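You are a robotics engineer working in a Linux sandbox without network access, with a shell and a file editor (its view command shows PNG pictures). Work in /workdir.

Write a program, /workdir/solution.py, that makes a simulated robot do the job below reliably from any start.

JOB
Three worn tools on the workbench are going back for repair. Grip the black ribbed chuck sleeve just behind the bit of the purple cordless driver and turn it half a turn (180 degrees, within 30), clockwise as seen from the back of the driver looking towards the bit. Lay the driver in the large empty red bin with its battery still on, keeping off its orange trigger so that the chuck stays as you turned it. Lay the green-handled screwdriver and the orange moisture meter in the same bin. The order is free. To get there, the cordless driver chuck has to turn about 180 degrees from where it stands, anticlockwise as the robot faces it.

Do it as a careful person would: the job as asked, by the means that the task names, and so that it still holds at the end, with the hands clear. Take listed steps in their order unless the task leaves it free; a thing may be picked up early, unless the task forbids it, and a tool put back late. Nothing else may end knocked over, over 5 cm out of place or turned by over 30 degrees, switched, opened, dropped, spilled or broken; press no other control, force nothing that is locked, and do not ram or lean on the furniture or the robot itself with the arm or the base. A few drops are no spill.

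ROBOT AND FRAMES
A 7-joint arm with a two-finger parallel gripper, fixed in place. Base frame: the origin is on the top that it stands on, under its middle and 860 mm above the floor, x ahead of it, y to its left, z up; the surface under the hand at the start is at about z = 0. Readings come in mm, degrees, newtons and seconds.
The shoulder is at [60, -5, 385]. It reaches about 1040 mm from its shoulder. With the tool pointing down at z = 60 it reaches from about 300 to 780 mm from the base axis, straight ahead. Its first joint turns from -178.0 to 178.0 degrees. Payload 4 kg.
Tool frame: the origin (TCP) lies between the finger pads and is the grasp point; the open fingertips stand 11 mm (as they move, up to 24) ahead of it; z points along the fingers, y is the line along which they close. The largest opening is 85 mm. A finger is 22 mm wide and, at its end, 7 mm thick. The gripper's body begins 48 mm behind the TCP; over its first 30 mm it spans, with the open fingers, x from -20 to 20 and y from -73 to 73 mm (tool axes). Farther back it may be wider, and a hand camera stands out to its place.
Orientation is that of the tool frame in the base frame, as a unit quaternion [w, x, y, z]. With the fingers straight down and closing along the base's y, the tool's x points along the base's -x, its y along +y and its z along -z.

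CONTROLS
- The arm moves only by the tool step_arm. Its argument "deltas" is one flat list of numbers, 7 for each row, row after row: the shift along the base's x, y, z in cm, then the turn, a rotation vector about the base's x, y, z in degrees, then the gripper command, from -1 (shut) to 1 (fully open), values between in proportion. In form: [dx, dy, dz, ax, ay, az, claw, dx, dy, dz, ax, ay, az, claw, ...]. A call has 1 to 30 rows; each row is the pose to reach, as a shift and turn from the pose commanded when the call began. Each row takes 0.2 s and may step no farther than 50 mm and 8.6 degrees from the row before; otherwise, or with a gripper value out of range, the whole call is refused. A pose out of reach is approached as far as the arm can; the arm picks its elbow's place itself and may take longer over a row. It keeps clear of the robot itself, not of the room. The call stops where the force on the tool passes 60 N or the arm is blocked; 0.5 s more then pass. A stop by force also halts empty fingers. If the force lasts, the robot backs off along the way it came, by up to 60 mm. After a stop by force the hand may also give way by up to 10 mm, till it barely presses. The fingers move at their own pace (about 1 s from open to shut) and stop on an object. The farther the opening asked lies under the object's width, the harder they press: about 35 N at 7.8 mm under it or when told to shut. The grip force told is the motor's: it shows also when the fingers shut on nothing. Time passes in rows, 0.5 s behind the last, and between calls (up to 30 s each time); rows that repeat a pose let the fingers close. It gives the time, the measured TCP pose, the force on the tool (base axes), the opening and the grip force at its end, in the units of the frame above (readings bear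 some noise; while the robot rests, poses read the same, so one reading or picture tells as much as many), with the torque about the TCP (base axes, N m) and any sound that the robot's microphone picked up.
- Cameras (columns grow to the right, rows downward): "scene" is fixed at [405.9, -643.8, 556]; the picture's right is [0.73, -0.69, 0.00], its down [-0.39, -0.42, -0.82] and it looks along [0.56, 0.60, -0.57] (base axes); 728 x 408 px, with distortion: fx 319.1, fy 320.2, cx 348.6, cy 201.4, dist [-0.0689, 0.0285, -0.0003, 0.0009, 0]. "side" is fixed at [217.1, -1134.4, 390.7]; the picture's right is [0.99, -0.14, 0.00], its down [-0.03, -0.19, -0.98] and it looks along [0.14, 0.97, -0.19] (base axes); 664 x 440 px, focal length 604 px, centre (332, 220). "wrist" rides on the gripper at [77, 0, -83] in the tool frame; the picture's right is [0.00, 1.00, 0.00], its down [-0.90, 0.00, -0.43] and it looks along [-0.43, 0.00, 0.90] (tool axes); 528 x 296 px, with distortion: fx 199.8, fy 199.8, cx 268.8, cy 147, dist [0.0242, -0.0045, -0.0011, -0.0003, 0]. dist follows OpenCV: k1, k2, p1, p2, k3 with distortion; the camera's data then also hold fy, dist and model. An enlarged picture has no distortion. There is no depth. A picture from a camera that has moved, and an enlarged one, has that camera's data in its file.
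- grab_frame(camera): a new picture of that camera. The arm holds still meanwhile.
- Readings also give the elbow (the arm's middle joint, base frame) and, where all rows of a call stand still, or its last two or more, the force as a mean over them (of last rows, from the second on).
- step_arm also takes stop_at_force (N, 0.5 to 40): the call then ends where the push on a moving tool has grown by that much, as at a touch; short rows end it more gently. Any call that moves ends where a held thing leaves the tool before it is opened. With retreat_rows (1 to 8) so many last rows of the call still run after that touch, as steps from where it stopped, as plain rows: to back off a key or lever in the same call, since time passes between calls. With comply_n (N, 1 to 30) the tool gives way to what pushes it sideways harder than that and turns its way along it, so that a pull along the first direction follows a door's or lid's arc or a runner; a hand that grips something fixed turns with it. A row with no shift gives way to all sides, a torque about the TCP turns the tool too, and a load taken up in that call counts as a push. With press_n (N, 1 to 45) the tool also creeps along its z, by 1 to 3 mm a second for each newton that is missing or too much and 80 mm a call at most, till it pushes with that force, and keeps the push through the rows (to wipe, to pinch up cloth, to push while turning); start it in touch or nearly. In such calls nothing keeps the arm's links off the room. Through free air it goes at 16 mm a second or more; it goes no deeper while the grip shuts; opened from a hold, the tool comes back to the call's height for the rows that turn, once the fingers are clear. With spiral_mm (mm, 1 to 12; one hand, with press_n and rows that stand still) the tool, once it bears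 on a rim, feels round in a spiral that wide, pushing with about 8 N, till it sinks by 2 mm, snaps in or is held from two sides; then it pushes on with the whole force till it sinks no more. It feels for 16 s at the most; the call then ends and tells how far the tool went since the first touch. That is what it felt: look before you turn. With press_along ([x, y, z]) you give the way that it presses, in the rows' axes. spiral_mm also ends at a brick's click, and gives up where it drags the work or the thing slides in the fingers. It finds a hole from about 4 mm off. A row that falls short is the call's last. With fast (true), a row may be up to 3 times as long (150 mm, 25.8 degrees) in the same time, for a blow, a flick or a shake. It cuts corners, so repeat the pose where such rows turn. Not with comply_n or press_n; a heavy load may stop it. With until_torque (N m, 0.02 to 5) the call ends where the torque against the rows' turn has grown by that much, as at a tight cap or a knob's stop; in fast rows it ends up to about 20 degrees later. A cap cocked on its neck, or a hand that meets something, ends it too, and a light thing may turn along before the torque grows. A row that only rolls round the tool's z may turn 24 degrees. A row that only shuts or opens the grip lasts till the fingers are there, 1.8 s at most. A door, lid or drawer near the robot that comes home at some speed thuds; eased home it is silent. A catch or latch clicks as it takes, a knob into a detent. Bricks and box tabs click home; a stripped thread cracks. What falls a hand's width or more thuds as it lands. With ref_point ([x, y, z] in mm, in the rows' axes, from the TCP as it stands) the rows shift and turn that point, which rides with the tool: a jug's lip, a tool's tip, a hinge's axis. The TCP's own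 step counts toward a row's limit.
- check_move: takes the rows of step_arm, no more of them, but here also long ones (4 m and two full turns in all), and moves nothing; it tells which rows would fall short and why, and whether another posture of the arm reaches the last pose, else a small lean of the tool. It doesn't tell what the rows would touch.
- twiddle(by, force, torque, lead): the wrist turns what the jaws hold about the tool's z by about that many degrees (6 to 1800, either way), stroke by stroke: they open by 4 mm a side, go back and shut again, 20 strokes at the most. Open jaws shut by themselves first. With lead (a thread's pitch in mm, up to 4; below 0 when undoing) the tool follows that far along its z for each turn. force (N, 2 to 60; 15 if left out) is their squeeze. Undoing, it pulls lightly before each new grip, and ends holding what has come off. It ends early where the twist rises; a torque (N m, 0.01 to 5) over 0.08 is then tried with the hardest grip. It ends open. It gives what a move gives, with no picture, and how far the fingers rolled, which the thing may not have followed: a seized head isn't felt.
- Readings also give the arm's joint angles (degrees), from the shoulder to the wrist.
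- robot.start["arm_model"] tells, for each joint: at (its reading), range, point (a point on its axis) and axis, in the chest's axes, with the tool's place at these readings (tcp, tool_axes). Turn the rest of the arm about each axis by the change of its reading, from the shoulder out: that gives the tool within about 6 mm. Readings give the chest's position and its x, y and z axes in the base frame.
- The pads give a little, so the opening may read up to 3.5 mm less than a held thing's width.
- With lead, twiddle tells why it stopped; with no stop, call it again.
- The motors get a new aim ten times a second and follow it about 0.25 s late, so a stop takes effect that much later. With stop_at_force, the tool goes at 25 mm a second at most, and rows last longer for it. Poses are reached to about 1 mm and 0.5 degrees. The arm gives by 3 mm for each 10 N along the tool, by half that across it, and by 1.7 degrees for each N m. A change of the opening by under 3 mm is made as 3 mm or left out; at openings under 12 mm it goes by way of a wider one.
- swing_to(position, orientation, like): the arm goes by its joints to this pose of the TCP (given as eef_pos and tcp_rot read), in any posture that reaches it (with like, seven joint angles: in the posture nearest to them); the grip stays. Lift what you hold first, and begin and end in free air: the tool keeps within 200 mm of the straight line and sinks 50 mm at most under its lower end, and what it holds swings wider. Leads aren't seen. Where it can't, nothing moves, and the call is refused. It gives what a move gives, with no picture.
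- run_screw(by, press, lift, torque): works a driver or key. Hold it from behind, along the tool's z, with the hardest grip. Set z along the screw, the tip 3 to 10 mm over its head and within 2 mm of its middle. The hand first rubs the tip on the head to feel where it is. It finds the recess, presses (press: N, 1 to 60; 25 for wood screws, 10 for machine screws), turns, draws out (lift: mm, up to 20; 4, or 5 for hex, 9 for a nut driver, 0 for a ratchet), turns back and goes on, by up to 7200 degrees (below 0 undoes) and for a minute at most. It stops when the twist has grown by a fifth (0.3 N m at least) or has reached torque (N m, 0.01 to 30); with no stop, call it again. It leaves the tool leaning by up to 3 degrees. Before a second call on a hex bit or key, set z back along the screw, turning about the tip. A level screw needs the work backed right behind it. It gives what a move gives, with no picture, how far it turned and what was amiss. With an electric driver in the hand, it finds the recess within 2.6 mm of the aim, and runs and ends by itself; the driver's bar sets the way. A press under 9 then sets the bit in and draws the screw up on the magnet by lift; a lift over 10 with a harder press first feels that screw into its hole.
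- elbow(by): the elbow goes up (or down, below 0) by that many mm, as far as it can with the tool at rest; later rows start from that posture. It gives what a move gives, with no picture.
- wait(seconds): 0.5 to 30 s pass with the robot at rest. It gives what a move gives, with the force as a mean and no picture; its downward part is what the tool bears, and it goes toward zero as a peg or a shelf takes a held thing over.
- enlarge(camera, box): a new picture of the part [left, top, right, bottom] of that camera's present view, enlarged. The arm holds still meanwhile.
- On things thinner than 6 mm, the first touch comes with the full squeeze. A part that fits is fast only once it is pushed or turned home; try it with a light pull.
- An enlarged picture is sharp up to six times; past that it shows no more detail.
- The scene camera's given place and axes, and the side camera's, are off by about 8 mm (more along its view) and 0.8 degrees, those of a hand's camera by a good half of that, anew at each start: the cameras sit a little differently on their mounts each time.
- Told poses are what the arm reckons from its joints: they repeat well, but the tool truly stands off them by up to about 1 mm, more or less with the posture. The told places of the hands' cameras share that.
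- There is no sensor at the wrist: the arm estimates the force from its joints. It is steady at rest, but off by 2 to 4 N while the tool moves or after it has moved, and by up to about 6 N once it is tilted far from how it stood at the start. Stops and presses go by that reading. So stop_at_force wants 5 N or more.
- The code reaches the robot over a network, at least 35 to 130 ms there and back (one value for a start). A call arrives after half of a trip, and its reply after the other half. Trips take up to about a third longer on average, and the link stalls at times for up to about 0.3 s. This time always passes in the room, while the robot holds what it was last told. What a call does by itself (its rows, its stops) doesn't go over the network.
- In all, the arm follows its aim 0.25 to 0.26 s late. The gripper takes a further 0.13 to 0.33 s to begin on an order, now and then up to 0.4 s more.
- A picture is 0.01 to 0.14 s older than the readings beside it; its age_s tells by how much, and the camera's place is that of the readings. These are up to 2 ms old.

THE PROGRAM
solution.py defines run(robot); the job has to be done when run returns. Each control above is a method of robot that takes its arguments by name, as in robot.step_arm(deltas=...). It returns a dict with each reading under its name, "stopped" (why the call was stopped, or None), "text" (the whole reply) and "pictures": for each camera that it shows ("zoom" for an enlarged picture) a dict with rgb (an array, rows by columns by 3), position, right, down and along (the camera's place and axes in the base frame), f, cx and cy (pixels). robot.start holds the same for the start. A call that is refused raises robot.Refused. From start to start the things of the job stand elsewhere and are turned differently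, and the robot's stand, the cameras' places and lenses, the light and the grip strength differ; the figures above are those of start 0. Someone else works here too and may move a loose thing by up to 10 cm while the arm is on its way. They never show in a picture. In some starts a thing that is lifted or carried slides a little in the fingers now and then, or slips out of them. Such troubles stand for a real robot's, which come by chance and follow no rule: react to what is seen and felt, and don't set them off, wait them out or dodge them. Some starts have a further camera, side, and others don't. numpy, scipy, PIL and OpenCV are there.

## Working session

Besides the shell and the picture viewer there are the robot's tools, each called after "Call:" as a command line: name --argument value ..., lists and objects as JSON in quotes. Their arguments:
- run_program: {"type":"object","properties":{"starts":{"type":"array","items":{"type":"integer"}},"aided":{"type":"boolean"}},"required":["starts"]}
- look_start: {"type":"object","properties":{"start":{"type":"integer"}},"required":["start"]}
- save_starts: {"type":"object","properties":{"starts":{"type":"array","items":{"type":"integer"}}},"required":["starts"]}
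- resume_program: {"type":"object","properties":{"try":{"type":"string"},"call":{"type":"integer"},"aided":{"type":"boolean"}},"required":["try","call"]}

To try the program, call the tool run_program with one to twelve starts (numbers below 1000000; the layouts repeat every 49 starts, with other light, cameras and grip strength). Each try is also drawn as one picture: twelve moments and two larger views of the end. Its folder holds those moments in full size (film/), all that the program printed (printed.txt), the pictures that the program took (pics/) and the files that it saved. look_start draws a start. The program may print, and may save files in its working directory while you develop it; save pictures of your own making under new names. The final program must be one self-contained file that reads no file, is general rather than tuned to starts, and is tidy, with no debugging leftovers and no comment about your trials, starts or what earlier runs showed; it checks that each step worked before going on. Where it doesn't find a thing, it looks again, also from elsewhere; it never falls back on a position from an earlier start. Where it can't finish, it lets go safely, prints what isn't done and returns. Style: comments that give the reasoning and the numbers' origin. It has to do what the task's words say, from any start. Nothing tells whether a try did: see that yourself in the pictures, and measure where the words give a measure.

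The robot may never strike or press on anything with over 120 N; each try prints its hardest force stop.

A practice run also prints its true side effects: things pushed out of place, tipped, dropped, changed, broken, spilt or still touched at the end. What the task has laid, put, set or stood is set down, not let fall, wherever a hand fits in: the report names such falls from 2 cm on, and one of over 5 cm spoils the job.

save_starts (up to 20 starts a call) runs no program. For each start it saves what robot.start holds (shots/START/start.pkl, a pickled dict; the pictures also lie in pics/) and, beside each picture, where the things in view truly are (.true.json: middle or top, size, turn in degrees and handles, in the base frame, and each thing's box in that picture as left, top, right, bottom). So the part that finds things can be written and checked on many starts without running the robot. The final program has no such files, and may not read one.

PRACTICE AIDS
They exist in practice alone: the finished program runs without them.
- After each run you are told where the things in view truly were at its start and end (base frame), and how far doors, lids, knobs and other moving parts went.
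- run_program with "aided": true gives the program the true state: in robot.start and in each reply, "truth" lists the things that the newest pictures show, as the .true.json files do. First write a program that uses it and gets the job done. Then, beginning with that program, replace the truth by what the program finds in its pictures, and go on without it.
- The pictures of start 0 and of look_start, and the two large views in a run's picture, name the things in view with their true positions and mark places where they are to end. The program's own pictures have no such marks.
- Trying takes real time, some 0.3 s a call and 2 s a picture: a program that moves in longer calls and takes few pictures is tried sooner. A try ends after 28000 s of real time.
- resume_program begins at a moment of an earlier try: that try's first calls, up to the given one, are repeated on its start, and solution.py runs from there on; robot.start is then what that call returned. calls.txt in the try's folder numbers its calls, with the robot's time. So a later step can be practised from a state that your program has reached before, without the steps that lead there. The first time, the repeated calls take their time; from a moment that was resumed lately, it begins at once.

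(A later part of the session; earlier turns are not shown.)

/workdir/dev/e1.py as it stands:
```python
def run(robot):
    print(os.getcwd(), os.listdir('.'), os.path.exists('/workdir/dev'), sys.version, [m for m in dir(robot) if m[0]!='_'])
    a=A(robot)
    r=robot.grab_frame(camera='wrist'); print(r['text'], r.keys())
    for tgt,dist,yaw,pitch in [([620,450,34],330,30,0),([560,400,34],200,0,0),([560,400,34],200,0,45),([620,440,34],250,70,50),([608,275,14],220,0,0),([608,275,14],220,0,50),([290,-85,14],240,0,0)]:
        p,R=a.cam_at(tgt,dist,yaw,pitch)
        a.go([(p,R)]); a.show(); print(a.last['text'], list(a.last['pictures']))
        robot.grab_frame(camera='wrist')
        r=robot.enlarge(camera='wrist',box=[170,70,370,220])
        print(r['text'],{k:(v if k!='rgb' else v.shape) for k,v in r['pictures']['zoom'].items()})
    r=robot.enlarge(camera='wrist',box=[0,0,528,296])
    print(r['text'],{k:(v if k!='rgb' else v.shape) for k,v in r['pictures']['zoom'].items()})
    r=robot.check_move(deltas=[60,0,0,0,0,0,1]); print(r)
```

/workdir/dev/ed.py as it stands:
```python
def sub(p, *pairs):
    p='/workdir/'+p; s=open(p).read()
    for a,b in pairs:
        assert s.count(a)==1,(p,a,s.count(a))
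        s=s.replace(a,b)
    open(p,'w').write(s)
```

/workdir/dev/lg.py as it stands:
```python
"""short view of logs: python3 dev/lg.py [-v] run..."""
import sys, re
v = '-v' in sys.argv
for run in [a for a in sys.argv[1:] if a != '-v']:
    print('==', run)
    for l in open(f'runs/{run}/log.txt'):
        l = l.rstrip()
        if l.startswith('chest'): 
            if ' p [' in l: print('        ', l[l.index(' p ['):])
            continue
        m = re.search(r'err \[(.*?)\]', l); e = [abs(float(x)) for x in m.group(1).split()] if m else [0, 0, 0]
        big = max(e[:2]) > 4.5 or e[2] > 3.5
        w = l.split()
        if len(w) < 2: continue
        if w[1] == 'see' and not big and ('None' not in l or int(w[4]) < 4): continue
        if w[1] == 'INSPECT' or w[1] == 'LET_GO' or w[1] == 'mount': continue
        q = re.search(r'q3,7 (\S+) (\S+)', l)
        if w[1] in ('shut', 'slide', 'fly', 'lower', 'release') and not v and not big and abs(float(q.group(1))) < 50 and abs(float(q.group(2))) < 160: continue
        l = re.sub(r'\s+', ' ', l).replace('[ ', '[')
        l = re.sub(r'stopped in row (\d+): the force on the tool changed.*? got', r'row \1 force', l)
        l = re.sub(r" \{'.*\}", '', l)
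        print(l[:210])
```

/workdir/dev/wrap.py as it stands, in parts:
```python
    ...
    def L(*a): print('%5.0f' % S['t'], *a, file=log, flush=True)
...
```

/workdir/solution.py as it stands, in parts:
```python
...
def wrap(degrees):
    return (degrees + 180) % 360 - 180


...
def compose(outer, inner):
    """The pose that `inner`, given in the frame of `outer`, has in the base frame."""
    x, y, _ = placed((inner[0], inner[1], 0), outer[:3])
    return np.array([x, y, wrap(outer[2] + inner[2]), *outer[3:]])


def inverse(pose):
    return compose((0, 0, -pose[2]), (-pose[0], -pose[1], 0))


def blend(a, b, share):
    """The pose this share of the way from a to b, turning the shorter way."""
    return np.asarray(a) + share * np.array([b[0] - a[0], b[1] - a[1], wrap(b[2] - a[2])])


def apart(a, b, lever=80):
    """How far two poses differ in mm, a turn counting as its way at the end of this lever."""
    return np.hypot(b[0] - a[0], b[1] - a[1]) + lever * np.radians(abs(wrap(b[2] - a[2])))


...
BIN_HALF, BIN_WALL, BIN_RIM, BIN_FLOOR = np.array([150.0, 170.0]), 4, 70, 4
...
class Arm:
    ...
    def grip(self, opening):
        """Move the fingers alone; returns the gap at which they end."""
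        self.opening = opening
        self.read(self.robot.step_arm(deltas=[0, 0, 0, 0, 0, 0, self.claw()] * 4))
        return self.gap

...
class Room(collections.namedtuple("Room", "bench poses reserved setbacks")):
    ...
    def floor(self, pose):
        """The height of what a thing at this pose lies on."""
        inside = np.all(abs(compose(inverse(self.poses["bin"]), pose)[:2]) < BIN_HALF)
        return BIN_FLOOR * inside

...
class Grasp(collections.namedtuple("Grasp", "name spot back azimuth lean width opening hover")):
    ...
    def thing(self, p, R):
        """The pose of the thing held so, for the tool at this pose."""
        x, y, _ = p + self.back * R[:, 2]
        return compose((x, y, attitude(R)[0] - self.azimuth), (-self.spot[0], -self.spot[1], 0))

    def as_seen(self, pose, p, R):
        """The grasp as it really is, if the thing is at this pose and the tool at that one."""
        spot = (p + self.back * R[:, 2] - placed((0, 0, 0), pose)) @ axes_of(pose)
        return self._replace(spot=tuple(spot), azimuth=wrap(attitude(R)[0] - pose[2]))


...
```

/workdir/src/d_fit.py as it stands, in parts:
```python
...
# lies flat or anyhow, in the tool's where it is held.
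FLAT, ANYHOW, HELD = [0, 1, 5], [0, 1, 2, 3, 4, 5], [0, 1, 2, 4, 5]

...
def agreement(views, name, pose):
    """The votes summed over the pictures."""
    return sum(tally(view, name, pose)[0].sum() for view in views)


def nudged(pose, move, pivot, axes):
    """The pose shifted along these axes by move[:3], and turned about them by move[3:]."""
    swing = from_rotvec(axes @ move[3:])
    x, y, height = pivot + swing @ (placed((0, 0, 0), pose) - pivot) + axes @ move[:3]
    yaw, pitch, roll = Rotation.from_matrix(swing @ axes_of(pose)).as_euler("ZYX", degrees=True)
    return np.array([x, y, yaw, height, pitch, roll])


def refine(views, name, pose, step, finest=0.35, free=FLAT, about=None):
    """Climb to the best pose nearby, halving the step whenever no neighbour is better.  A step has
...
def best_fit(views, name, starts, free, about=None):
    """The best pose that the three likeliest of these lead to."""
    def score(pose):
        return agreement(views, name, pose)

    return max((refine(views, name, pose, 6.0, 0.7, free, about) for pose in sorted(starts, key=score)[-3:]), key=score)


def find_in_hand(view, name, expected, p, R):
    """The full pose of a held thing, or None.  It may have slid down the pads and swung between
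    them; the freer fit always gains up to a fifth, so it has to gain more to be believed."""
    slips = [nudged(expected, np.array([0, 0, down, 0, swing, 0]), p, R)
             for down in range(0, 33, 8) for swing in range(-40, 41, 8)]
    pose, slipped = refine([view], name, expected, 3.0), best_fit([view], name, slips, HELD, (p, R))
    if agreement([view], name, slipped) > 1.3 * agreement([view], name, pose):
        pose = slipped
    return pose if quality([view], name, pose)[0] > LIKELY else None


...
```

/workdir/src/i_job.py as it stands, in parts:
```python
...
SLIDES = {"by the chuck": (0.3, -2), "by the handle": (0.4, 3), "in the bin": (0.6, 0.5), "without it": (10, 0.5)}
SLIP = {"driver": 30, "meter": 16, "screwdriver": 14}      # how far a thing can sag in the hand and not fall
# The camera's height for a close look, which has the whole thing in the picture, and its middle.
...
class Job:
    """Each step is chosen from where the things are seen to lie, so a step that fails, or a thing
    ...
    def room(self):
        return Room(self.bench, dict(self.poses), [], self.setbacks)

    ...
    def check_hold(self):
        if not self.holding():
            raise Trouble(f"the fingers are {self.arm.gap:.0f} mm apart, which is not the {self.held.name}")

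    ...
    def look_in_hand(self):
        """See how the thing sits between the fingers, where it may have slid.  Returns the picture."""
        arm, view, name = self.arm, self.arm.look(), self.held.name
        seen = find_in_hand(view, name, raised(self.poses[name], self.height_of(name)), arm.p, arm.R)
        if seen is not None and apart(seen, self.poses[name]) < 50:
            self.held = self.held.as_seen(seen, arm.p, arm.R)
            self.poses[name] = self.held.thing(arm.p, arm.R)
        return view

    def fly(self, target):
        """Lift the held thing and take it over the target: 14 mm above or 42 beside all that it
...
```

```bash
cd /workdir && cat > /tmp/e.py <<'EOF'
import sys; sys.path.insert(0,'/workdir/dev')
from ed import sub
sub('src/d_fit.py',
('''FLAT, ANYHOW, HELD = [0, 1, 5], [0, 1, 2, 3, 4, 5], [0, 1, 2, 4, 5]''','''FLAT, ANYHOW, HELD = [0, 1, 5], [0, 1, 2, 3, 4, 5], [0, 2, 4]'''),
('''    """The full pose of a held thing, or None.  It may have slid down the pads and swung between
    them; the freer fit always gains up to a fifth, so it has to gain more to be believed."""
    slips = [nudged(expected, np.array([0, 0, down, 0, swing, 0]), p, R)
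             for down in range(0, 33, 8) for swing in range(-40, 41, 8)]
    pose, slipped = refine([view], name, expected, 3.0), best_fit([view], name, slips, HELD, (p, R))
    if agreement([view], name, slipped) > 1.3 * agreement([view], name, pose):
        pose = slipped
''','''    """The full pose of a held thing, or None.  Once lifted, it may have slid down the pads and swung
    between them; the freer fit always gains up to a fifth, so it has to gain more to be believed."""
    pose = refine([view], name, expected, 3.0)
    if expected[3] > 12:
        slips = [nudged(expected, np.array([0, 0, down, 0, swing, 0]), p, R)
                 for down in range(0, 33, 8) for swing in range(-40, 41, 8)]
        slipped = best_fit([view], name, slips, HELD, (p, R))
        if agreement([view], name, slipped) > 1.3 * agreement([view], name, pose):
            pose = slipped
'''))
sub('src/i_job.py',
('''        if seen is not None and apart(seen, self.poses[name]) < 50:
            self.held = self.held.as_seen(seen, arm.p, arm.R)
            self.poses[name] = self.held.thing(arm.p, arm.R)
''','''        grasp = self.held if seen is None else self.held.as_seen(seen, arm.p, arm.R)
        if np.linalg.norm(np.subtract(grasp.spot, self.held.spot)) < 40:        # else it would have fallen
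            self.held, self.poses[name] = grasp, grasp.thing(arm.p, arm.R)
'''),
('"screwdriver": 14}','"screwdriver": 24}'))
EOF
python3 /tmp/e.py
cat > dev/sab1.py <<'EOF'


def sabotage(S, L, robot):
    """dev only: let each thing fall once over the bin's rim."""
    rng = np.random.default_rng(int(abs(robot.start['eef_pos'][0]) * 10)); todo = set(DROP); fly = Job.fly
    def bad(self, target):
        name = self.held.name
        if name not in todo or self.room.floor(target) == 0: return fly(self, target)
        todo.discard(name); a = self.poses[name]; inset = rng.uniform(-25, 25)
        for s in np.linspace(0, 1, 200):
            pose = blend(a, target, s)
            if np.all(abs(compose(inverse(self.poses['bin']), pose)[:2]) < BIN_HALF - inset): break
        fly(self, pose); L('   SABOTAGE', name, 'inset %.0f' % inset, compose(inverse(self.poses['bin']), pose), 'z %.0f' % self.arm.p[2])
        self.arm.grip(self.held.width + 20); self.arm.grip(0); self.check_hold()
    Job.fly = bad
EOF
cat > dev/smk.sh <<'EOF'
#!/bin/bash
# dev/smk.sh sabotage-file 'extra python line'
cd /workdir; (cat src/[a-z]_*.py dev/wrap.py $1; echo "$2") > solution.py; python3 -m py_compile solution.py && rm -rf __pycache__ && wc -l solution.py
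EOF
chmod +x dev/smk.sh; dev/smk.sh dev/sab1.py 'DROP = ("screwdriver", "meter", "driver")'
```

```text
2060 solution.py
```

Call:
run_program --starts '[6,8,12,13]' --aided true

```text
start 6: the program ran to its end; ended at 725 s after 430 calls; force stops 0; side effects: meter was dropped, not set down; moisture meter was let fall 8 cm into its place; picture: runs/030_start6/film.png
truly, at the start (base frame, mm): cordless driver chuck middle [537.0, 400.0, 34.0], turned to -0.0 degrees (shut 0.0, open 360.0); cross screwdriver middle [448.0, 108.0, 15.0], turned 124.0 degrees; bad parts bin top [711.0, -24.0, 4.0], turned 2.0 degrees; cordless driver middle [635.0, 467.0, 34.0], turned 180.0 degrees; moisture meter middle [405.0, 365.0, 14.0], turned 158.0 degrees; pine block middle [190.0, 170.0, 19.0], turned 1.0 degrees; moisture meter power switch middle [420.0, 403.0, 44.0], turned to -0.0 degrees (shut 0.0, open 50.0); parts bin middle [711.0, -24.0, 35.0], turned 2.0 degrees; cordless driver direction switch middle [640.0, 354.0, 40.0], turned to 0.0 degrees (shut 0.0, open 50.0)
truly, at the end (base frame, mm): cordless driver chuck middle [537.0, 400.0, 34.0], turned to -0.0 degrees (shut 0.0, open 360.0); cross screwdriver middle [753.0, -114.0, 20.0], turned -128.0 degrees; bad parts bin top [693.0, -33.0, 4.0], turned 4.0 degrees; cordless driver middle [635.0, 467.0, 34.0], turned 180.0 degrees; moisture meter middle [708.0, 51.0, 35.0], turned -92.0 degrees; parts bin middle [693.0, -33.0, 35.0], turned 4.0 degrees; moisture meter power switch middle [748.0, 25.0, 19.0], turned to -0.0 degrees (shut 0.0, open 50.0); black screw middle [820.0, 205.0, 102.0], slid to 0.0 (shut 0.0, open 25.0); cordless driver direction switch middle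 [640.0, 354.0, 40.0], turned to 0.0 degrees (shut 0.0, open 50.0); first nail middle [830.0, 275.0, 102.0], slid to 0.0 (shut 0.0, open 25.0); brass screw middle [880.0, 205.0, 102.0], slid to 0.0 (shut 0.0, open 25.0); second nail middle [910.0, 275.0, 102.0], slid to 0.0 (shut 0.0, open 25.0); cordless driver trigger middle [610.0, 449.0, 34.0], slid to -0.0 (shut 0.0, open 8.0); third nail middle [990.0, 275.0, 102.0], slid to 0.0 (shut 0.0, open 25.0); pine block middle [190.0, 170.0, 19.0], turned 1.0 degrees
truly, parts that move: cordless driver chuck turns from 0 (shut) to 360 (open) degrees: -0 at the start, -0 to -0 on the way, -0 at the end; moisture meter power switch turns from 0 (shut) to 50 (open) degrees: -0 at the start, -0 to -0 on the way, -0 at the end; cordless driver direction switch turns from 0 (shut) to 50 (open) degrees: 0 at the start, 0 to 0 on the way, 0 at the end; black screw slides from 0 (shut) to 25 (open) mm: 0 at the start, 0 to 0 on the way, 0 at the end; first nail slides from 0 (shut) to 25 (open) mm: 0 at the start, 0 to 0 on the way, 0 at the end; brass screw slides from 0 (shut) to 25 (open) mm: 0 at the start, 0 to 0 on the way, 0 at the end; second nail slides from 0 (shut) to 25 (open) mm: 0 at the start, 0 to 0 on the way, 0 at the end; zinc screw slides from 0 (shut) to 25 (open) mm: 0 at the start, 0 to 0 on the way, 0 at the end
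Looking again: the fingers are 0 mm apart, which is not the screwdriver.
Looking again: the arm stopped at [464.  82. 114.]: stopped in row 5: the held thing left the tool; the commanded pose is now the measured one.
Looking again: the arm stopped at [445.  32. 120.]: stopped in row 14: the held thing left the tool; the commanded pose is now the measured one.
Looking again: the arm stopped at [451.  12. 124.]: stopped in row 7: the held thing left the tool; the commanded pose is now the measured one.
Looking again: the meter does not show under the hand as it should.
Looking again: the fingers are 0 mm apart, which is not the meter.
Looking again: there is no room to right the meter.
Looking again: there is no room to right the meter.
Looking again: there is no room to right the meter.
Looking again: there is no room to right the meter.
Looking again: there is no room to right the meter.
Looking again: there is no room to right the meter.
Looking again: there is no room to right the meter.
Looking again: there is no room to right the meter.
Looking again: there is no room to right the meter.
Giving up: too many steps went wrong.
Not done: the meter is not laid in the bin; the driver is not laid in the bin; the chuck is turned by 0 of 180 degrees.

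start 8: the program ran to its end; ended at 827 s after 343 calls; force stops 0; side effects: none; picture: runs/030_start8/film.png
truly, at the start (base frame, mm): cordless driver chuck middle [587.0, 400.0, 34.0], turned to -0.0 degrees (shut 0.0, open 360.0); cross screwdriver middle [503.0, 29.0, 15.0], turned -157.0 degrees; bad parts bin top [817.0, -15.0, 4.0], turned 179.0 degrees; cordless driver middle [685.0, 467.0, 34.0], turned 180.0 degrees; moisture meter middle [546.0, 283.0, 14.0], turned -92.0 degrees
truly, at the end (base frame, mm): cordless driver chuck middle [851.0, 62.0, 38.0], turned to 177.8 degrees (shut 0.0, open 360.0); cross screwdriver middle [852.0, -115.0, 19.0], turned -138.0 degrees; bad parts bin top [807.0, -28.0, 4.0], turned 179.0 degrees; cordless driver middle [751.0, -2.0, 38.0], turned -2.0 degrees; moisture meter middle [869.0, -2.0, 18.0], turned -73.0 degrees; cordless driver trigger middle [776.0, 15.0, 38.0], slid to -0.0 (shut 0.0, open 8.0); moisture meter power switch middle [830.0, -14.0, 48.0], turned to -0.0 degrees (shut 0.0, open 50.0); battery pack middle [742.0, -124.0, 38.0], turned -2.0 degrees; cordless driver direction switch middle [749.0, 111.0, 44.0], turned to 0.0 degrees (shut 0.0, open 50.0); parts bin middle [807.0, -28.0, 35.0], turned 179.0 degrees; black screw middle [870.0, 205.0, 102.0], slid to 0.0 (shut 0.0, open 25.0); brass screw middle [930.0, 205.0, 102.0], slid to 0.0 (shut 0.0, open 25.0); first nail middle [880.0, 275.0, 102.0], slid to 0.0 (shut 0.0, open 25.0); zinc screw middle [990.0, 205.0, 102.0], slid to 0.0 (shut 0.0, open 25.0); second nail middle [960.0, 275.0, 102.0], slid to 0.0 (shut 0.0, open 25.0)
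truly, parts that move: cordless driver chuck turns from 0 (shut) to 360 (open) degrees: -0 at the start, -2.7 to 179.8 on the way, 177.8 at the end; black screw slides from 0 (shut) to 25 (open) mm: 0 at the start, 0 to 0 on the way, 0 at the end; moisture meter power switch turns from 0 (shut) to 50 (open) degrees: -0 at the start, -0 to -0 on the way, -0 at the end; first nail slides from 0 (shut) to 25 (open) mm: 0 at the start, 0 to 0 on the way, 0 at the end; brass screw slides from 0 (shut) to 25 (open) mm: 0 at the start, 0 to 0 on the way, 0 at the end; cordless driver direction switch turns from 0 (shut) to 50 (open) degrees: 0 at the start, 0 to 0.1 on the way, 0 at the end; zinc screw slides from 0 (shut) to 25 (open) mm: 0 at the start, 0 to 0 on the way, 0 at the end; second nail slides from 0 (shut) to 25 (open) mm: 0 at the start, 0 to 0 on the way, 0 at the end
Looking again: the screwdriver does not show under the hand as it should.
Looking again: the fingers are 0 mm apart, which is not the screwdriver.
Looking again: the fingers are 0 mm apart, which is not the meter.
Looking again: the fingers are 0 mm apart, which is not the driver.
Done: the chuck is turned and all three tools lie in the bin.

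start 12: the program ran to its end; ended at 846 s after 354 calls; force stops 0; side effects: none; picture: runs/030_start12/film.png
truly, at the start (base frame, mm): cordless driver chuck middle [587.0, 400.0, 34.0], turned to -0.0 degrees (shut 0.0, open 360.0); cross screwdriver middle [330.0, -112.0, 15.0], turned 169.0 degrees; bad parts bin top [784.0, -8.0, 4.0], turned -92.0 degrees; cordless driver middle [685.0, 467.0, 34.0], turned 180.0 degrees; moisture meter middle [501.0, 232.0, 14.0], turned -60.0 degrees; moisture meter power switch middle [465.0, 212.0, 44.0], turned to -0.0 degrees (shut 0.0, open 50.0); treated block middle [240.0, 280.0, 19.0], turned 1.0 degrees; pine block middle [240.0, 170.0, 19.0], turned 1.0 degrees; battery pack middle [320.0, 500.0, 84.0], turned 0.0 degrees; duplex receptacle middle [100.0, 190.0, 13.0], turned 5.0 degrees; switch box middle [100.0, 360.0, 35.0], turned -10.0 degrees; battery charger plug middle [430.0, 680.0, 200.0], turned 0.0 degrees; cordless driver direction switch middle [690.0, 354.0, 40.0], turned to 0.0 degrees (shut 0.0, open 50.0)
truly, at the end (base frame, mm): cordless driver chuck middle [678.0, 30.0, 38.0], turned to 180.0 degrees (shut 0.0, open 360.0); cross screwdriver middle [834.0, 58.0, 19.0], turned 144.0 degrees; bad parts bin top [768.0, -17.0, 4.0], turned -92.0 degrees; cordless driver middle [744.0, -69.0, 38.0], turned 90.0 degrees; moisture meter middle [758.0, 42.0, 18.0], turned -138.0 degrees; cordless driver trigger middle [726.0, -44.0, 38.0], slid to -0.0 (shut 0.0, open 8.0); cordless driver direction switch middle [632.0, -73.0, 44.0], turned to 0.0 degrees (shut 0.0, open 50.0); moisture meter power switch middle [731.0, 73.0, 48.0], turned to -0.0 degrees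 (shut 0.0, open 50.0); parts bin middle [768.0, -17.0, 35.0], turned -92.0 degrees; battery pack middle [866.0, -74.0, 38.0], turned 90.0 degrees; black screw middle [870.0, 205.0, 102.0], slid to 0.0 (shut 0.0, open 25.0); brass screw middle [930.0, 205.0, 102.0], slid to 0.0 (shut 0.0, open 25.0); first nail middle [880.0, 275.0, 102.0], slid to 0.0 (shut 0.0, open 25.0); zinc screw middle [990.0, 205.0, 102.0], slid to 0.0 (shut 0.0, open 25.0)
truly, parts that move: cordless driver chuck turns from 0 (shut) to 360 (open) degrees: -0 at the start, -0.8 to 180 on the way, 180 at the end; moisture meter power switch turns from 0 (shut) to 50 (open) degrees: -0 at the start, -0 to -0 on the way, -0 at the end; cordless driver direction switch turns from 0 (shut) to 50 (open) degrees: 0 at the start, 0 to 0 on the way, 0 at the end; cordless driver trigger slides from 0 (shut) to 8 (open) mm: -0 at the start, -0 to -0 on the way, -0 at the end; black screw slides from 0 (shut) to 25 (open) mm: 0 at the start, 0 to 0 on the way, 0 at the end; brass screw slides from 0 (shut) to 25 (open) mm: 0 at the start, 0 to 0 on the way, 0 at the end; first nail slides from 0 (shut) to 25 (open) mm: 0 at the start, 0 to 0 on the way, 0 at the end; zinc screw slides from 0 (shut) to 25 (open) mm: 0 at the start, 0 to 0 on the way, 0 at the end
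Looking again: the fingers are 0 mm apart, which is not the screwdriver.
Looking again: the arm stopped at [481. -72. 121.]: stopped in row 6: the held thing left the tool; the commanded pose is now the measured one.
Looking again: the arm stopped at [ 313. -185.  359.]: the pose was out of reach.
Looking again: the arm stopped at [ 18. 154. 360.]: the pose was out of reach.
Looking again: the arm stopped at [522. 222.  78.]: stopped in row 5: the held thing left the tool; the commanded pose is now the measured one.
Looking again: the fingers are 0 mm apart, which is not the driver.
Done: the chuck is turned and all three tools lie in the bin.

start 13: the program ran to its end; ended at 972 s after 464 calls; force stops 0; side effects: none; picture: runs/030_start13/film.png
truly, at the start (base frame, mm): cordless driver chuck middle [537.0, 400.0, 34.0], turned to -0.0 degrees (shut 0.0, open 360.0); cross screwdriver middle [478.0, 44.0, 15.0], turned 163.0 degrees; bad parts bin top [745.0, -2.0, 4.0], turned 180.0 degrees; cordless driver middle [635.0, 467.0, 34.0], turned 180.0 degrees; moisture meter middle [430.0, 325.0, 14.0], turned 151.0 degrees; parts bin middle [745.0, -2.0, 35.0], turned 180.0 degrees; black screw middle [820.0, 205.0, 102.0], slid to 0.0 (shut 0.0, open 25.0); cordless driver direction switch middle [640.0, 354.0, 40.0], turned to 0.0 degrees (shut 0.0, open 50.0); moisture meter power switch middle [450.0, 361.0, 44.0], turned to -0.0 degrees (shut 0.0, open 50.0); first nail middle [830.0, 275.0, 102.0], slid to 0.0 (shut 0.0, open 25.0); brass screw middle [880.0, 205.0, 102.0], slid to 0.0 (shut 0.0, open 25.0)
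truly, at the end (base frame, mm): cordless driver chuck middle [664.0, 93.0, 100.0], turned to 176.2 degrees (shut 0.0, open 360.0); cross screwdriver middle [787.0, -93.0, 19.0], turned -134.0 degrees; bad parts bin top [735.0, -5.0, 4.0], turned -179.0 degrees; cordless driver middle [578.0, 172.0, 79.0], turned -76.0 degrees; moisture meter middle [802.0, 24.0, 18.0], turned 110.0 degrees; cordless driver trigger middle [601.0, 152.0, 85.0], slid to -0.0 (shut 0.0, open 8.0); cordless driver direction switch middle [678.0, 202.0, 121.0], turned to 0.1 degrees (shut 0.0, open 50.0); parts bin middle [735.0, -5.0, 35.0], turned -179.0 degrees; moisture meter power switch middle [840.0, 38.0, 48.0], turned to -0.0 degrees (shut 0.0, open 50.0); black screw middle [820.0, 205.0, 102.0], slid to 0.0 (shut 0.0, open 25.0); battery pack middle [465.0, 148.0, 40.0], turned -76.0 degrees; brass screw middle [880.0, 205.0, 102.0], slid to 0.0 (shut 0.0, open 25.0); first nail middle [830.0, 275.0, 102.0], slid to 0.0 (shut 0.0, open 25.0); zinc screw middle [940.0, 205.0, 102.0], slid to 0.0 (shut 0.0, open 25.0); second nail middle [910.0, 275.0, 102.0], slid to 0.0 (shut 0.0, open 25.0)
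truly, parts that move: cordless driver chuck turns from 0 (shut) to 360 (open) degrees: -0 at the start, -0.4 to 178.2 on the way, 176.2 at the end; black screw slides from 0 (shut) to 25 (open) mm: 0 at the start, 0 to 0 on the way, 0 at the end; cordless driver direction switch turns from 0 (shut) to 50 (open) degrees: 0 at the start, 0 to 0.1 on the way, 0.1 at the end; moisture meter power switch turns from 0 (shut) to 50 (open) degrees: -0 at the start, -0 to -0 on the way, -0 at the end; first nail slides from 0 (shut) to 25 (open) mm: 0 at the start, 0 to 0 on the way, 0 at the end; brass screw slides from 0 (shut) to 25 (open) mm: 0 at the start, 0 to 0 on the way, 0 at the end; zinc screw slides from 0 (shut) to 25 (open) mm: 0 at the start, 0 to 0 on the way, 0 at the end; second nail slides from 0 (shut) to 25 (open) mm: 0 at the start, 0 to 0 on the way, 0 at the end
Looking again: the screwdriver does not show under the hand as it should.
Looking again: the fingers are 0 mm apart, which is not the screwdriver.
Looking again: the arm stopped at [426. 317.  87.]: stopped in row 4: the held thing left the tool; the commanded pose is now the measured one.
Looking again: the fingers are 0 mm apart, which is not the driver.
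Looking again: a finger met something beside the driver.
Looking again: a finger met something beside the driver.
Looking again: a finger met something beside the driver.
Looking again: a finger met something beside the driver.
Looking again: a finger met something beside the driver.
Looking again: a finger met something beside the driver.
Looking again: a finger met something beside the driver.
Looking again: a finger met something beside the driver.
Looking again: a finger met something beside the driver.
Looking again: a finger met something beside the driver.
Looking again: a finger met something beside the driver.
Giving up: too many steps went wrong.
Not done: the driver is not laid in the bin.
```

```bash
cd /workdir && python3 dev/lg.py 030_start6 030_start8 | cut -c1-200 | awk '!(/INSPECT/)' | head -110
```

```text
== 030_start6
 0 SURVEY #0
 9 see driver pic 0 [652.5 491.7 -180. ] err [-3.5 -6.7 0. ] z34 tilt90
 79 WORK PLACE 45.64561975474016 [695.3 -38.1 -177.9] [5] 4s
 79 DRAG #37 score 25 bin spot [148. 140.] az 90 lean 0 open 30 way 2 to [695.3 -38.1 -177.9] target None
 108 see bin pic 16 [707.3 -9.8 -175.8] err [-3.2 14.3 2.2]
 115 slide p [554.9 -174.9 75.5] att [-85.6 0. -0. ] F [1.4, 1.0, 1.1] gap 4.1 q3,7 -5 -71 M [-0.11, 0.24, 0.21] err [1.5 -5.3 -1.8]
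 128 CARRY #51 score 9 screwdriver spot [34 0] az 0 lean -13 open 44 way 1 to [477.9 60.4 122.6] target [786. -72.5 -130.7]
 148 SABOTAGE screwdriver inset 25 [124.1 -64.2 -33.7] z 139
 152 TROUBLE the fingers are 0 mm apart, which is not the screwdriver
 154 release p [531.1 39.9 139.7] att [151.4 -13.3 0.1] F [-1.0, 0.8, 1.2] gap 46.4 q3,7 -52 78 M [-0.19, -0.14, -0.05]
 164 EXAMINE #68 bin
 169 see screwdriver pic 22 [533.3 -0.2 140. ] err [-9.2 11. -5. ] z57 tilt36
 169 EXAMINE #71 screwdriver
 183 ASKEW screwdriver pic 25 [534.5 5. 142.5 74.2 34.9 18. ] flat [533.3 -0.2 140. 0. ] true [491.0, 43.0, 57.0] tilt 36 [-10.0, 124.0] 1s
 183 RIGHT #83 score 6 screwdriver spot [80 0] az 0 lean 13 open 26 way 1 to [534.5 5. 142.5 74.2 34.9 18. ] target [477.5 57.5 121.3]
 198 shut p [477.9 58.1 48.3] att [132.1 -23.1 14.7] F [-1.3, 1.2, 1.3] gap 5.6 q3,7 -44 43 M [-0.26, -0.08, 0.12] err [-9.8 9.2 -3. ] z57 tilt37
 204 see screwdriver pic 26 [533.5 13.8 142.3] err [6.1 0.9 -2.7] z141 tilt44
 207 fly p [441.1 118.3 132.4] att [121.5 13.2 0.4] F [-1.1, 0.2, -0.1] gap 5.6 q3,7 -64 63 M [-0.16, -0.25, 0.07] err [5.6 0.5 -2.5] z127 tilt44
 207 see screwdriver pic 27 [477.1 58. 121.5] err [7.2 -0.1 -2.5] z127 tilt44
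 215 lower p [442.5 118. 29.3] att [121.3 12.9 0.1] F [-0.1, 1.4, 1.9] gap 5.6 q3,7 -54 56 M [-0.72, -0.18, 0.21] err [8.5 0.7 -2.6] z24 tilt44
 216 release p [442.3 117.8 27.8] att [121.3 13.2 0.3] F [-0.1, 1.5, 1.8] gap 20.1 q3,7 -54 57 M [-0.59, -0.23, 0.21]
 228 CARRY #102 score 7 screwdriver spot [34 0] az 0 lean -13 open 44 way 1 to [481.5 52.2 120.9] target [786.8 -72.4 -130.7]
 244 stop: stopped in row 5: the held thing left the tool; the commanded pose is now the measured one p [464.2, 81.7, 114.3] F [0.7, 0.2, 1.4] q [31.5, 40.7, 15.1, 117.6, 8.5, 20.0, 92.6] gap 0.0
 244 TROUBLE the arm stopped at [464. 82. 114.]: stopped in row 5: the held thing left the tool; the commanded pose is now the measured one
 255 EXAMINE #117 bin
 269 EXAMINE #123 screwdriver
 284 ASKEW screwdriver pic 35 None flat [492.5 45. 117.8 0. ] true [465.0, 94.0, 16.0] tilt 43 [-10.0, 41.0] 0s
 284 CARRY #135 score 7 screwdriver spot [80 0] az 0 lean -13 open 26 way 1 to [492.5 45. 117.8] target [432.5 45. 117.8]
 316 lower p [396.8 115.3 29.2] att [118.1 -13.1 -0.2] F [-1.5, 0.4, 4.2] gap 6.0 q3,7 -37 5 M [-0.27, 0.0, 0.33] err [1.3 2.2 -3.6] z16 tilt45
 334 CARRY #157 score 22 screwdriver spot [15 0] az 0 lean -13 open 54 way 1 to [434.8 43.7 118.5] target [786.8 -72.8 -130.7]
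 352 stop: stopped in row 14: the held thing left the tool; the commanded pose is now the measured one p [444.8, 31.6, 120.2] F [0.7, 1.1, 1.6] q [29.2, 42.5, 23.8, 112.9, -9.1, 33.8, 68.4] gap 0.0
 352 TROUBLE the arm stopped at [445. 32. 120.]: stopped in row 14: the held thing left the tool; the commanded pose is now the measured one
 361 EXAMINE #172 bin
 375 EXAMINE #178 screwdriver
 390 ASKEW screwdriver pic 46 None flat [445.1 -1.1 75.5 0. ] true [458.0, 55.0, 16.0] tilt 43 [-10.0, 41.0] 0s
 390 CARRY #190 score 18 screwdriver spot [15 0] az 0 lean -13 open 54 way 1 to [445.1 -1.1 75.5] target [786.5 -72.8 -130.7]
 408 stop: stopped in row 7: the held thing left the tool; the commanded pose is now the measured one p [451.0, 11.8, 123.6] F [1.6, 0.3, 2.4] q [-15.8, 48.5, -39.3, 110.5, 52.9, 51.2, 12.9] gap 0.0
 408 TROUBLE the arm stopped at [451. 12. 124.]: stopped in row 7: the held thing left the tool; the commanded pose is now the measured one
 417 see screwdriver pic 49 [440.2 5. 71.8] err [-1.4 1.5 -4.2] z16 tilt43
 417 EXAMINE #205 bin
 422 EXAMINE #208 screwdriver
 437 ASKEW screwdriver pic 53 None flat [441.3 5.2 73.9 0. ] true [455.0, 60.0, 16.0] tilt 43 [-10.0, 41.0] 1s
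 437 CARRY #220 score 22 screwdriver spot [15 0] az 180 lean 13 open 54 way 1 to [441.3 5.2 73.9] target [786.5 -72.8 -130.7]
 465 fly p [777.4 -83.7 131. ] att [50. 13.2 -0.2] F [-0.7, 0.2, 0.6] gap 33.2 q3,7 -52 46 M [-0.23, -0.3, 0.02] err [0.6 0.1 -2.5] z116 tilt46
 473 lower p [776.9 -83.6 33.7] att [49. 13.1 0.2] F [-0.9, 0.6, 4.2] gap 33.2 q3,7 -48 46 M [-0.22, 0.05, 0.2] err [4.8 0.4 -2.6] z19 tilt46
 480 see screwdriver pic 57 [785.9 -70.6 -132.4] err [2.6 -0.6 -4.4] z20 tilt43
 489 CARRY #243 score 21 meter spot [24 0] az 180 lean 0 open 76 way 1 to [402.9 364.5 -111.6] target [755.2 -1. -156.7]
 497 see meter pic 59 None
 497 TROUBLE the meter does not show under the hand as it should
 516 CARRY #259 score 12 meter spot [38 0] az 180 lean 38 open 76 way 1 to [427.4 426. -111.3] target [755.2 -1. -156.7]
 533 shut p [410.4 384.2 25.2] att [68.3 38.2 0.2] F [-1.0, 1.3, 2.2] gap 55.9 q3,7 -52 91 M [-0.58, -0.21, 0.09] err [1.6 -0.1 -0.6] z14 tilt0
 533 slide p [410.4 384.2 25.2] att [68.3 38.2 0.2] F [-1.0, 1.3, 2.2] gap 55.9 q3,7 -52 91 M [-0.58, -0.21, 0.09] err [1.6 -0.1 -0.6] z14 tilt0
 544 SABOTAGE meter inset 16 [16.5 -153.9 31.7] z 128
 550 TROUBLE the fingers are 0 mm apart, which is not the meter
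 562 see screwdriver pic 64 [788.3 -70.1 -132.9] err [0.7 0.9 -4.9] z20 tilt43
 562 see meter pic 64 None
 562 EXAMINE #282 bin
 568 see meter pic 65 [720. 43.1 -2.1] err [12.3 -7.5 -0.1] z35 tilt123
 572 see screwdriver pic 66 [784.3 -74.6 -129.5] err [6.7 0.5 -1.5] z20 tilt43
 572 see meter pic 66 [719.8 47.7 -1.3] err [11.9 -2.9 0.7] z35 tilt123
 572 EXAMINE #289 meter
 584 ASKEW meter pic 69 [719.5 37.1 -3.4 25.1 8.5 -66. ] flat [719.8 47.7 -1.3 4. ] true [708.0, 51.0, 35.0] tilt 123 [4.0, 66.0] 1s
 584 TROUBLE there is no room to right the meter
 589 see meter pic 70 [720.3 47.3 -2.9] err [12.5 -3.3 -0.9] z35 tilt123
 589 EXAMINE #305 meter
 601 ASKEW meter pic 73 [719.5 37.8 -2.1 25.1 2.5 -62.7] flat [720.3 47.3 -2.9 4. ] true [708.0, 51.0, 35.0] tilt 123 [4.0, 66.0] 1s
 601 TROUBLE there is no room to right the meter
 606 see meter pic 74 [721.2 47.8 -1. ] err [13.3 -2.7 1. ] z35 tilt123
 606 EXAMINE #321 meter
 618 ASKEW meter pic 77 [720. 38.2 -1.6 24.7 7.8 -63.5] flat [721.2 47.8 -1. 4. ] true [708.0, 51.0, 35.0] tilt 123 [4.0, 66.0] 1s
 618 TROUBLE there is no room to right the meter
 623 see meter pic 78 [709.2 48.5 179. ] err [1.3 -2.5 -179. ] z35 tilt123
 623 EXAMINE #337 meter
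 636 ASKEW meter pic 81 [714.8 58.3 173. 11.7 16.2 -62.6] flat [709.2 48.5 179. 4. ] true [708.0, 51.0, 35.0] tilt 123 [4.0, 66.0] 1s
 636 TROUBLE there is no room to right the meter
 640 see meter pic 82 [722.2 47.7 -1.8] err [14.3 -2.8 0.2] z35 tilt123
 640 EXAMINE #353 meter
 653 ASKEW meter pic 85 [718.9 37.5 -2.3 25.2 0.6 -65.8] flat [722.2 47.7 -1.8 4. ] true [708.0, 51.0, 35.0] tilt 123 [4.0, 66.0] 1s
 653 TROUBLE there is no room to right the meter
 658 see meter pic 86 [708.3 48.6 179. ] err [0.4 -2.4 -179. ] z35 tilt123
 658 EXAMINE #369 meter
 670 ASKEW meter pic 89 [714.1 57.9 174.2 11. 15.5 -56.9] flat [708.3 48.6 179. 4. ] true [708.0, 51.0, 35.0] tilt 123 [4.0, 66.0] 1s
 670 TROUBLE there is no room to right the meter
 675 see meter pic 90 [720.5 47.8 -2.1] err [12.6 -2.7 -0.1] z35 tilt123
 675 EXAMINE #385 meter
 688 ASKEW meter pic 93 [719.5 37.1 -2.9 25.4 1.5 -65.2] flat [720.5 47.8 -2.1 4. ] true [708.0, 51.0, 35.0] tilt 123 [4.0, 66.0] 1s
 688 TROUBLE there is no room to right the meter
 693 see meter pic 94 [719.7 47.6 -2.1] err [11.8 -3. -0.1] z35 tilt123
 693 EXAMINE #401 meter
 705 ASKEW meter pic 97 [718.9 38. -2.9 26.2 2.9 -64.1] flat [719.7 47.6 -2.1 4. ] true [708.0, 51.0, 35.0] tilt 123 [4.0, 66.0] 1s
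 705 TROUBLE there is no room to right the meter
 710 see meter pic 98 [721.2 47.5 -2.1] err [13.3 -3. -0.1] z35 tilt123
 710 EXAMINE #417 meter
 723 ASKEW meter pic 101 [719.9 38.2 -3.3 24.4 5.1 -63.9] flat [721.2 47.5 -2.1 4. ] true [708.0, 51.0, 35.0] tilt 123 [4.0, 66.0] 1s
 723 TROUBLE there is no room to right the meter
 725 END turned 0.0 true -0.0 home [709.3 -24.1 -177.9] cpu 60
== 030_start8
 0 SURVEY #0
 89 WORK PLACE 41.175642265972826 [704.4 -26.2 -0.6] [1] 3s
 89 CARRY #42 score 22 screwdriver spot [15 0] az 180 lean 0 open 54 way 1 to [554.3 53.1 -157.4] target [434.3 53.1 -157.4]
 117 see screwdriver pic 18 None
 117 TROUBLE the screwdriver does not show under the hand as it should
 127 see screwdriver pic 20 None
 127 SEARCH #52 screwdriver
 136 CARRY #58 score 22 screwdriver spot [15 0] az 180 lean 0 open 54 way 1 to [532.4 134.6 -158.4] target [442.4 104.6 -158.4]
 171 DRAG #80 score 25 bin spot [-148. -23.3] az 270 lean 0 open 30 way 2 to [704.4 -26.2 -0.6] target None
 202 CARRY #94 score 22 screwdriver spot [15 0] az 180 lean 13 open 54 way 1 to [444.8 107.2 -159.2] target [794.8 -74.1 -135.8]
 220 SABOTAGE screwdriver inset -5 [-153.7 73.2 -151.5] z 139
 224 TROUBLE the fingers are 0 mm apart, which is not the screwdriver
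```

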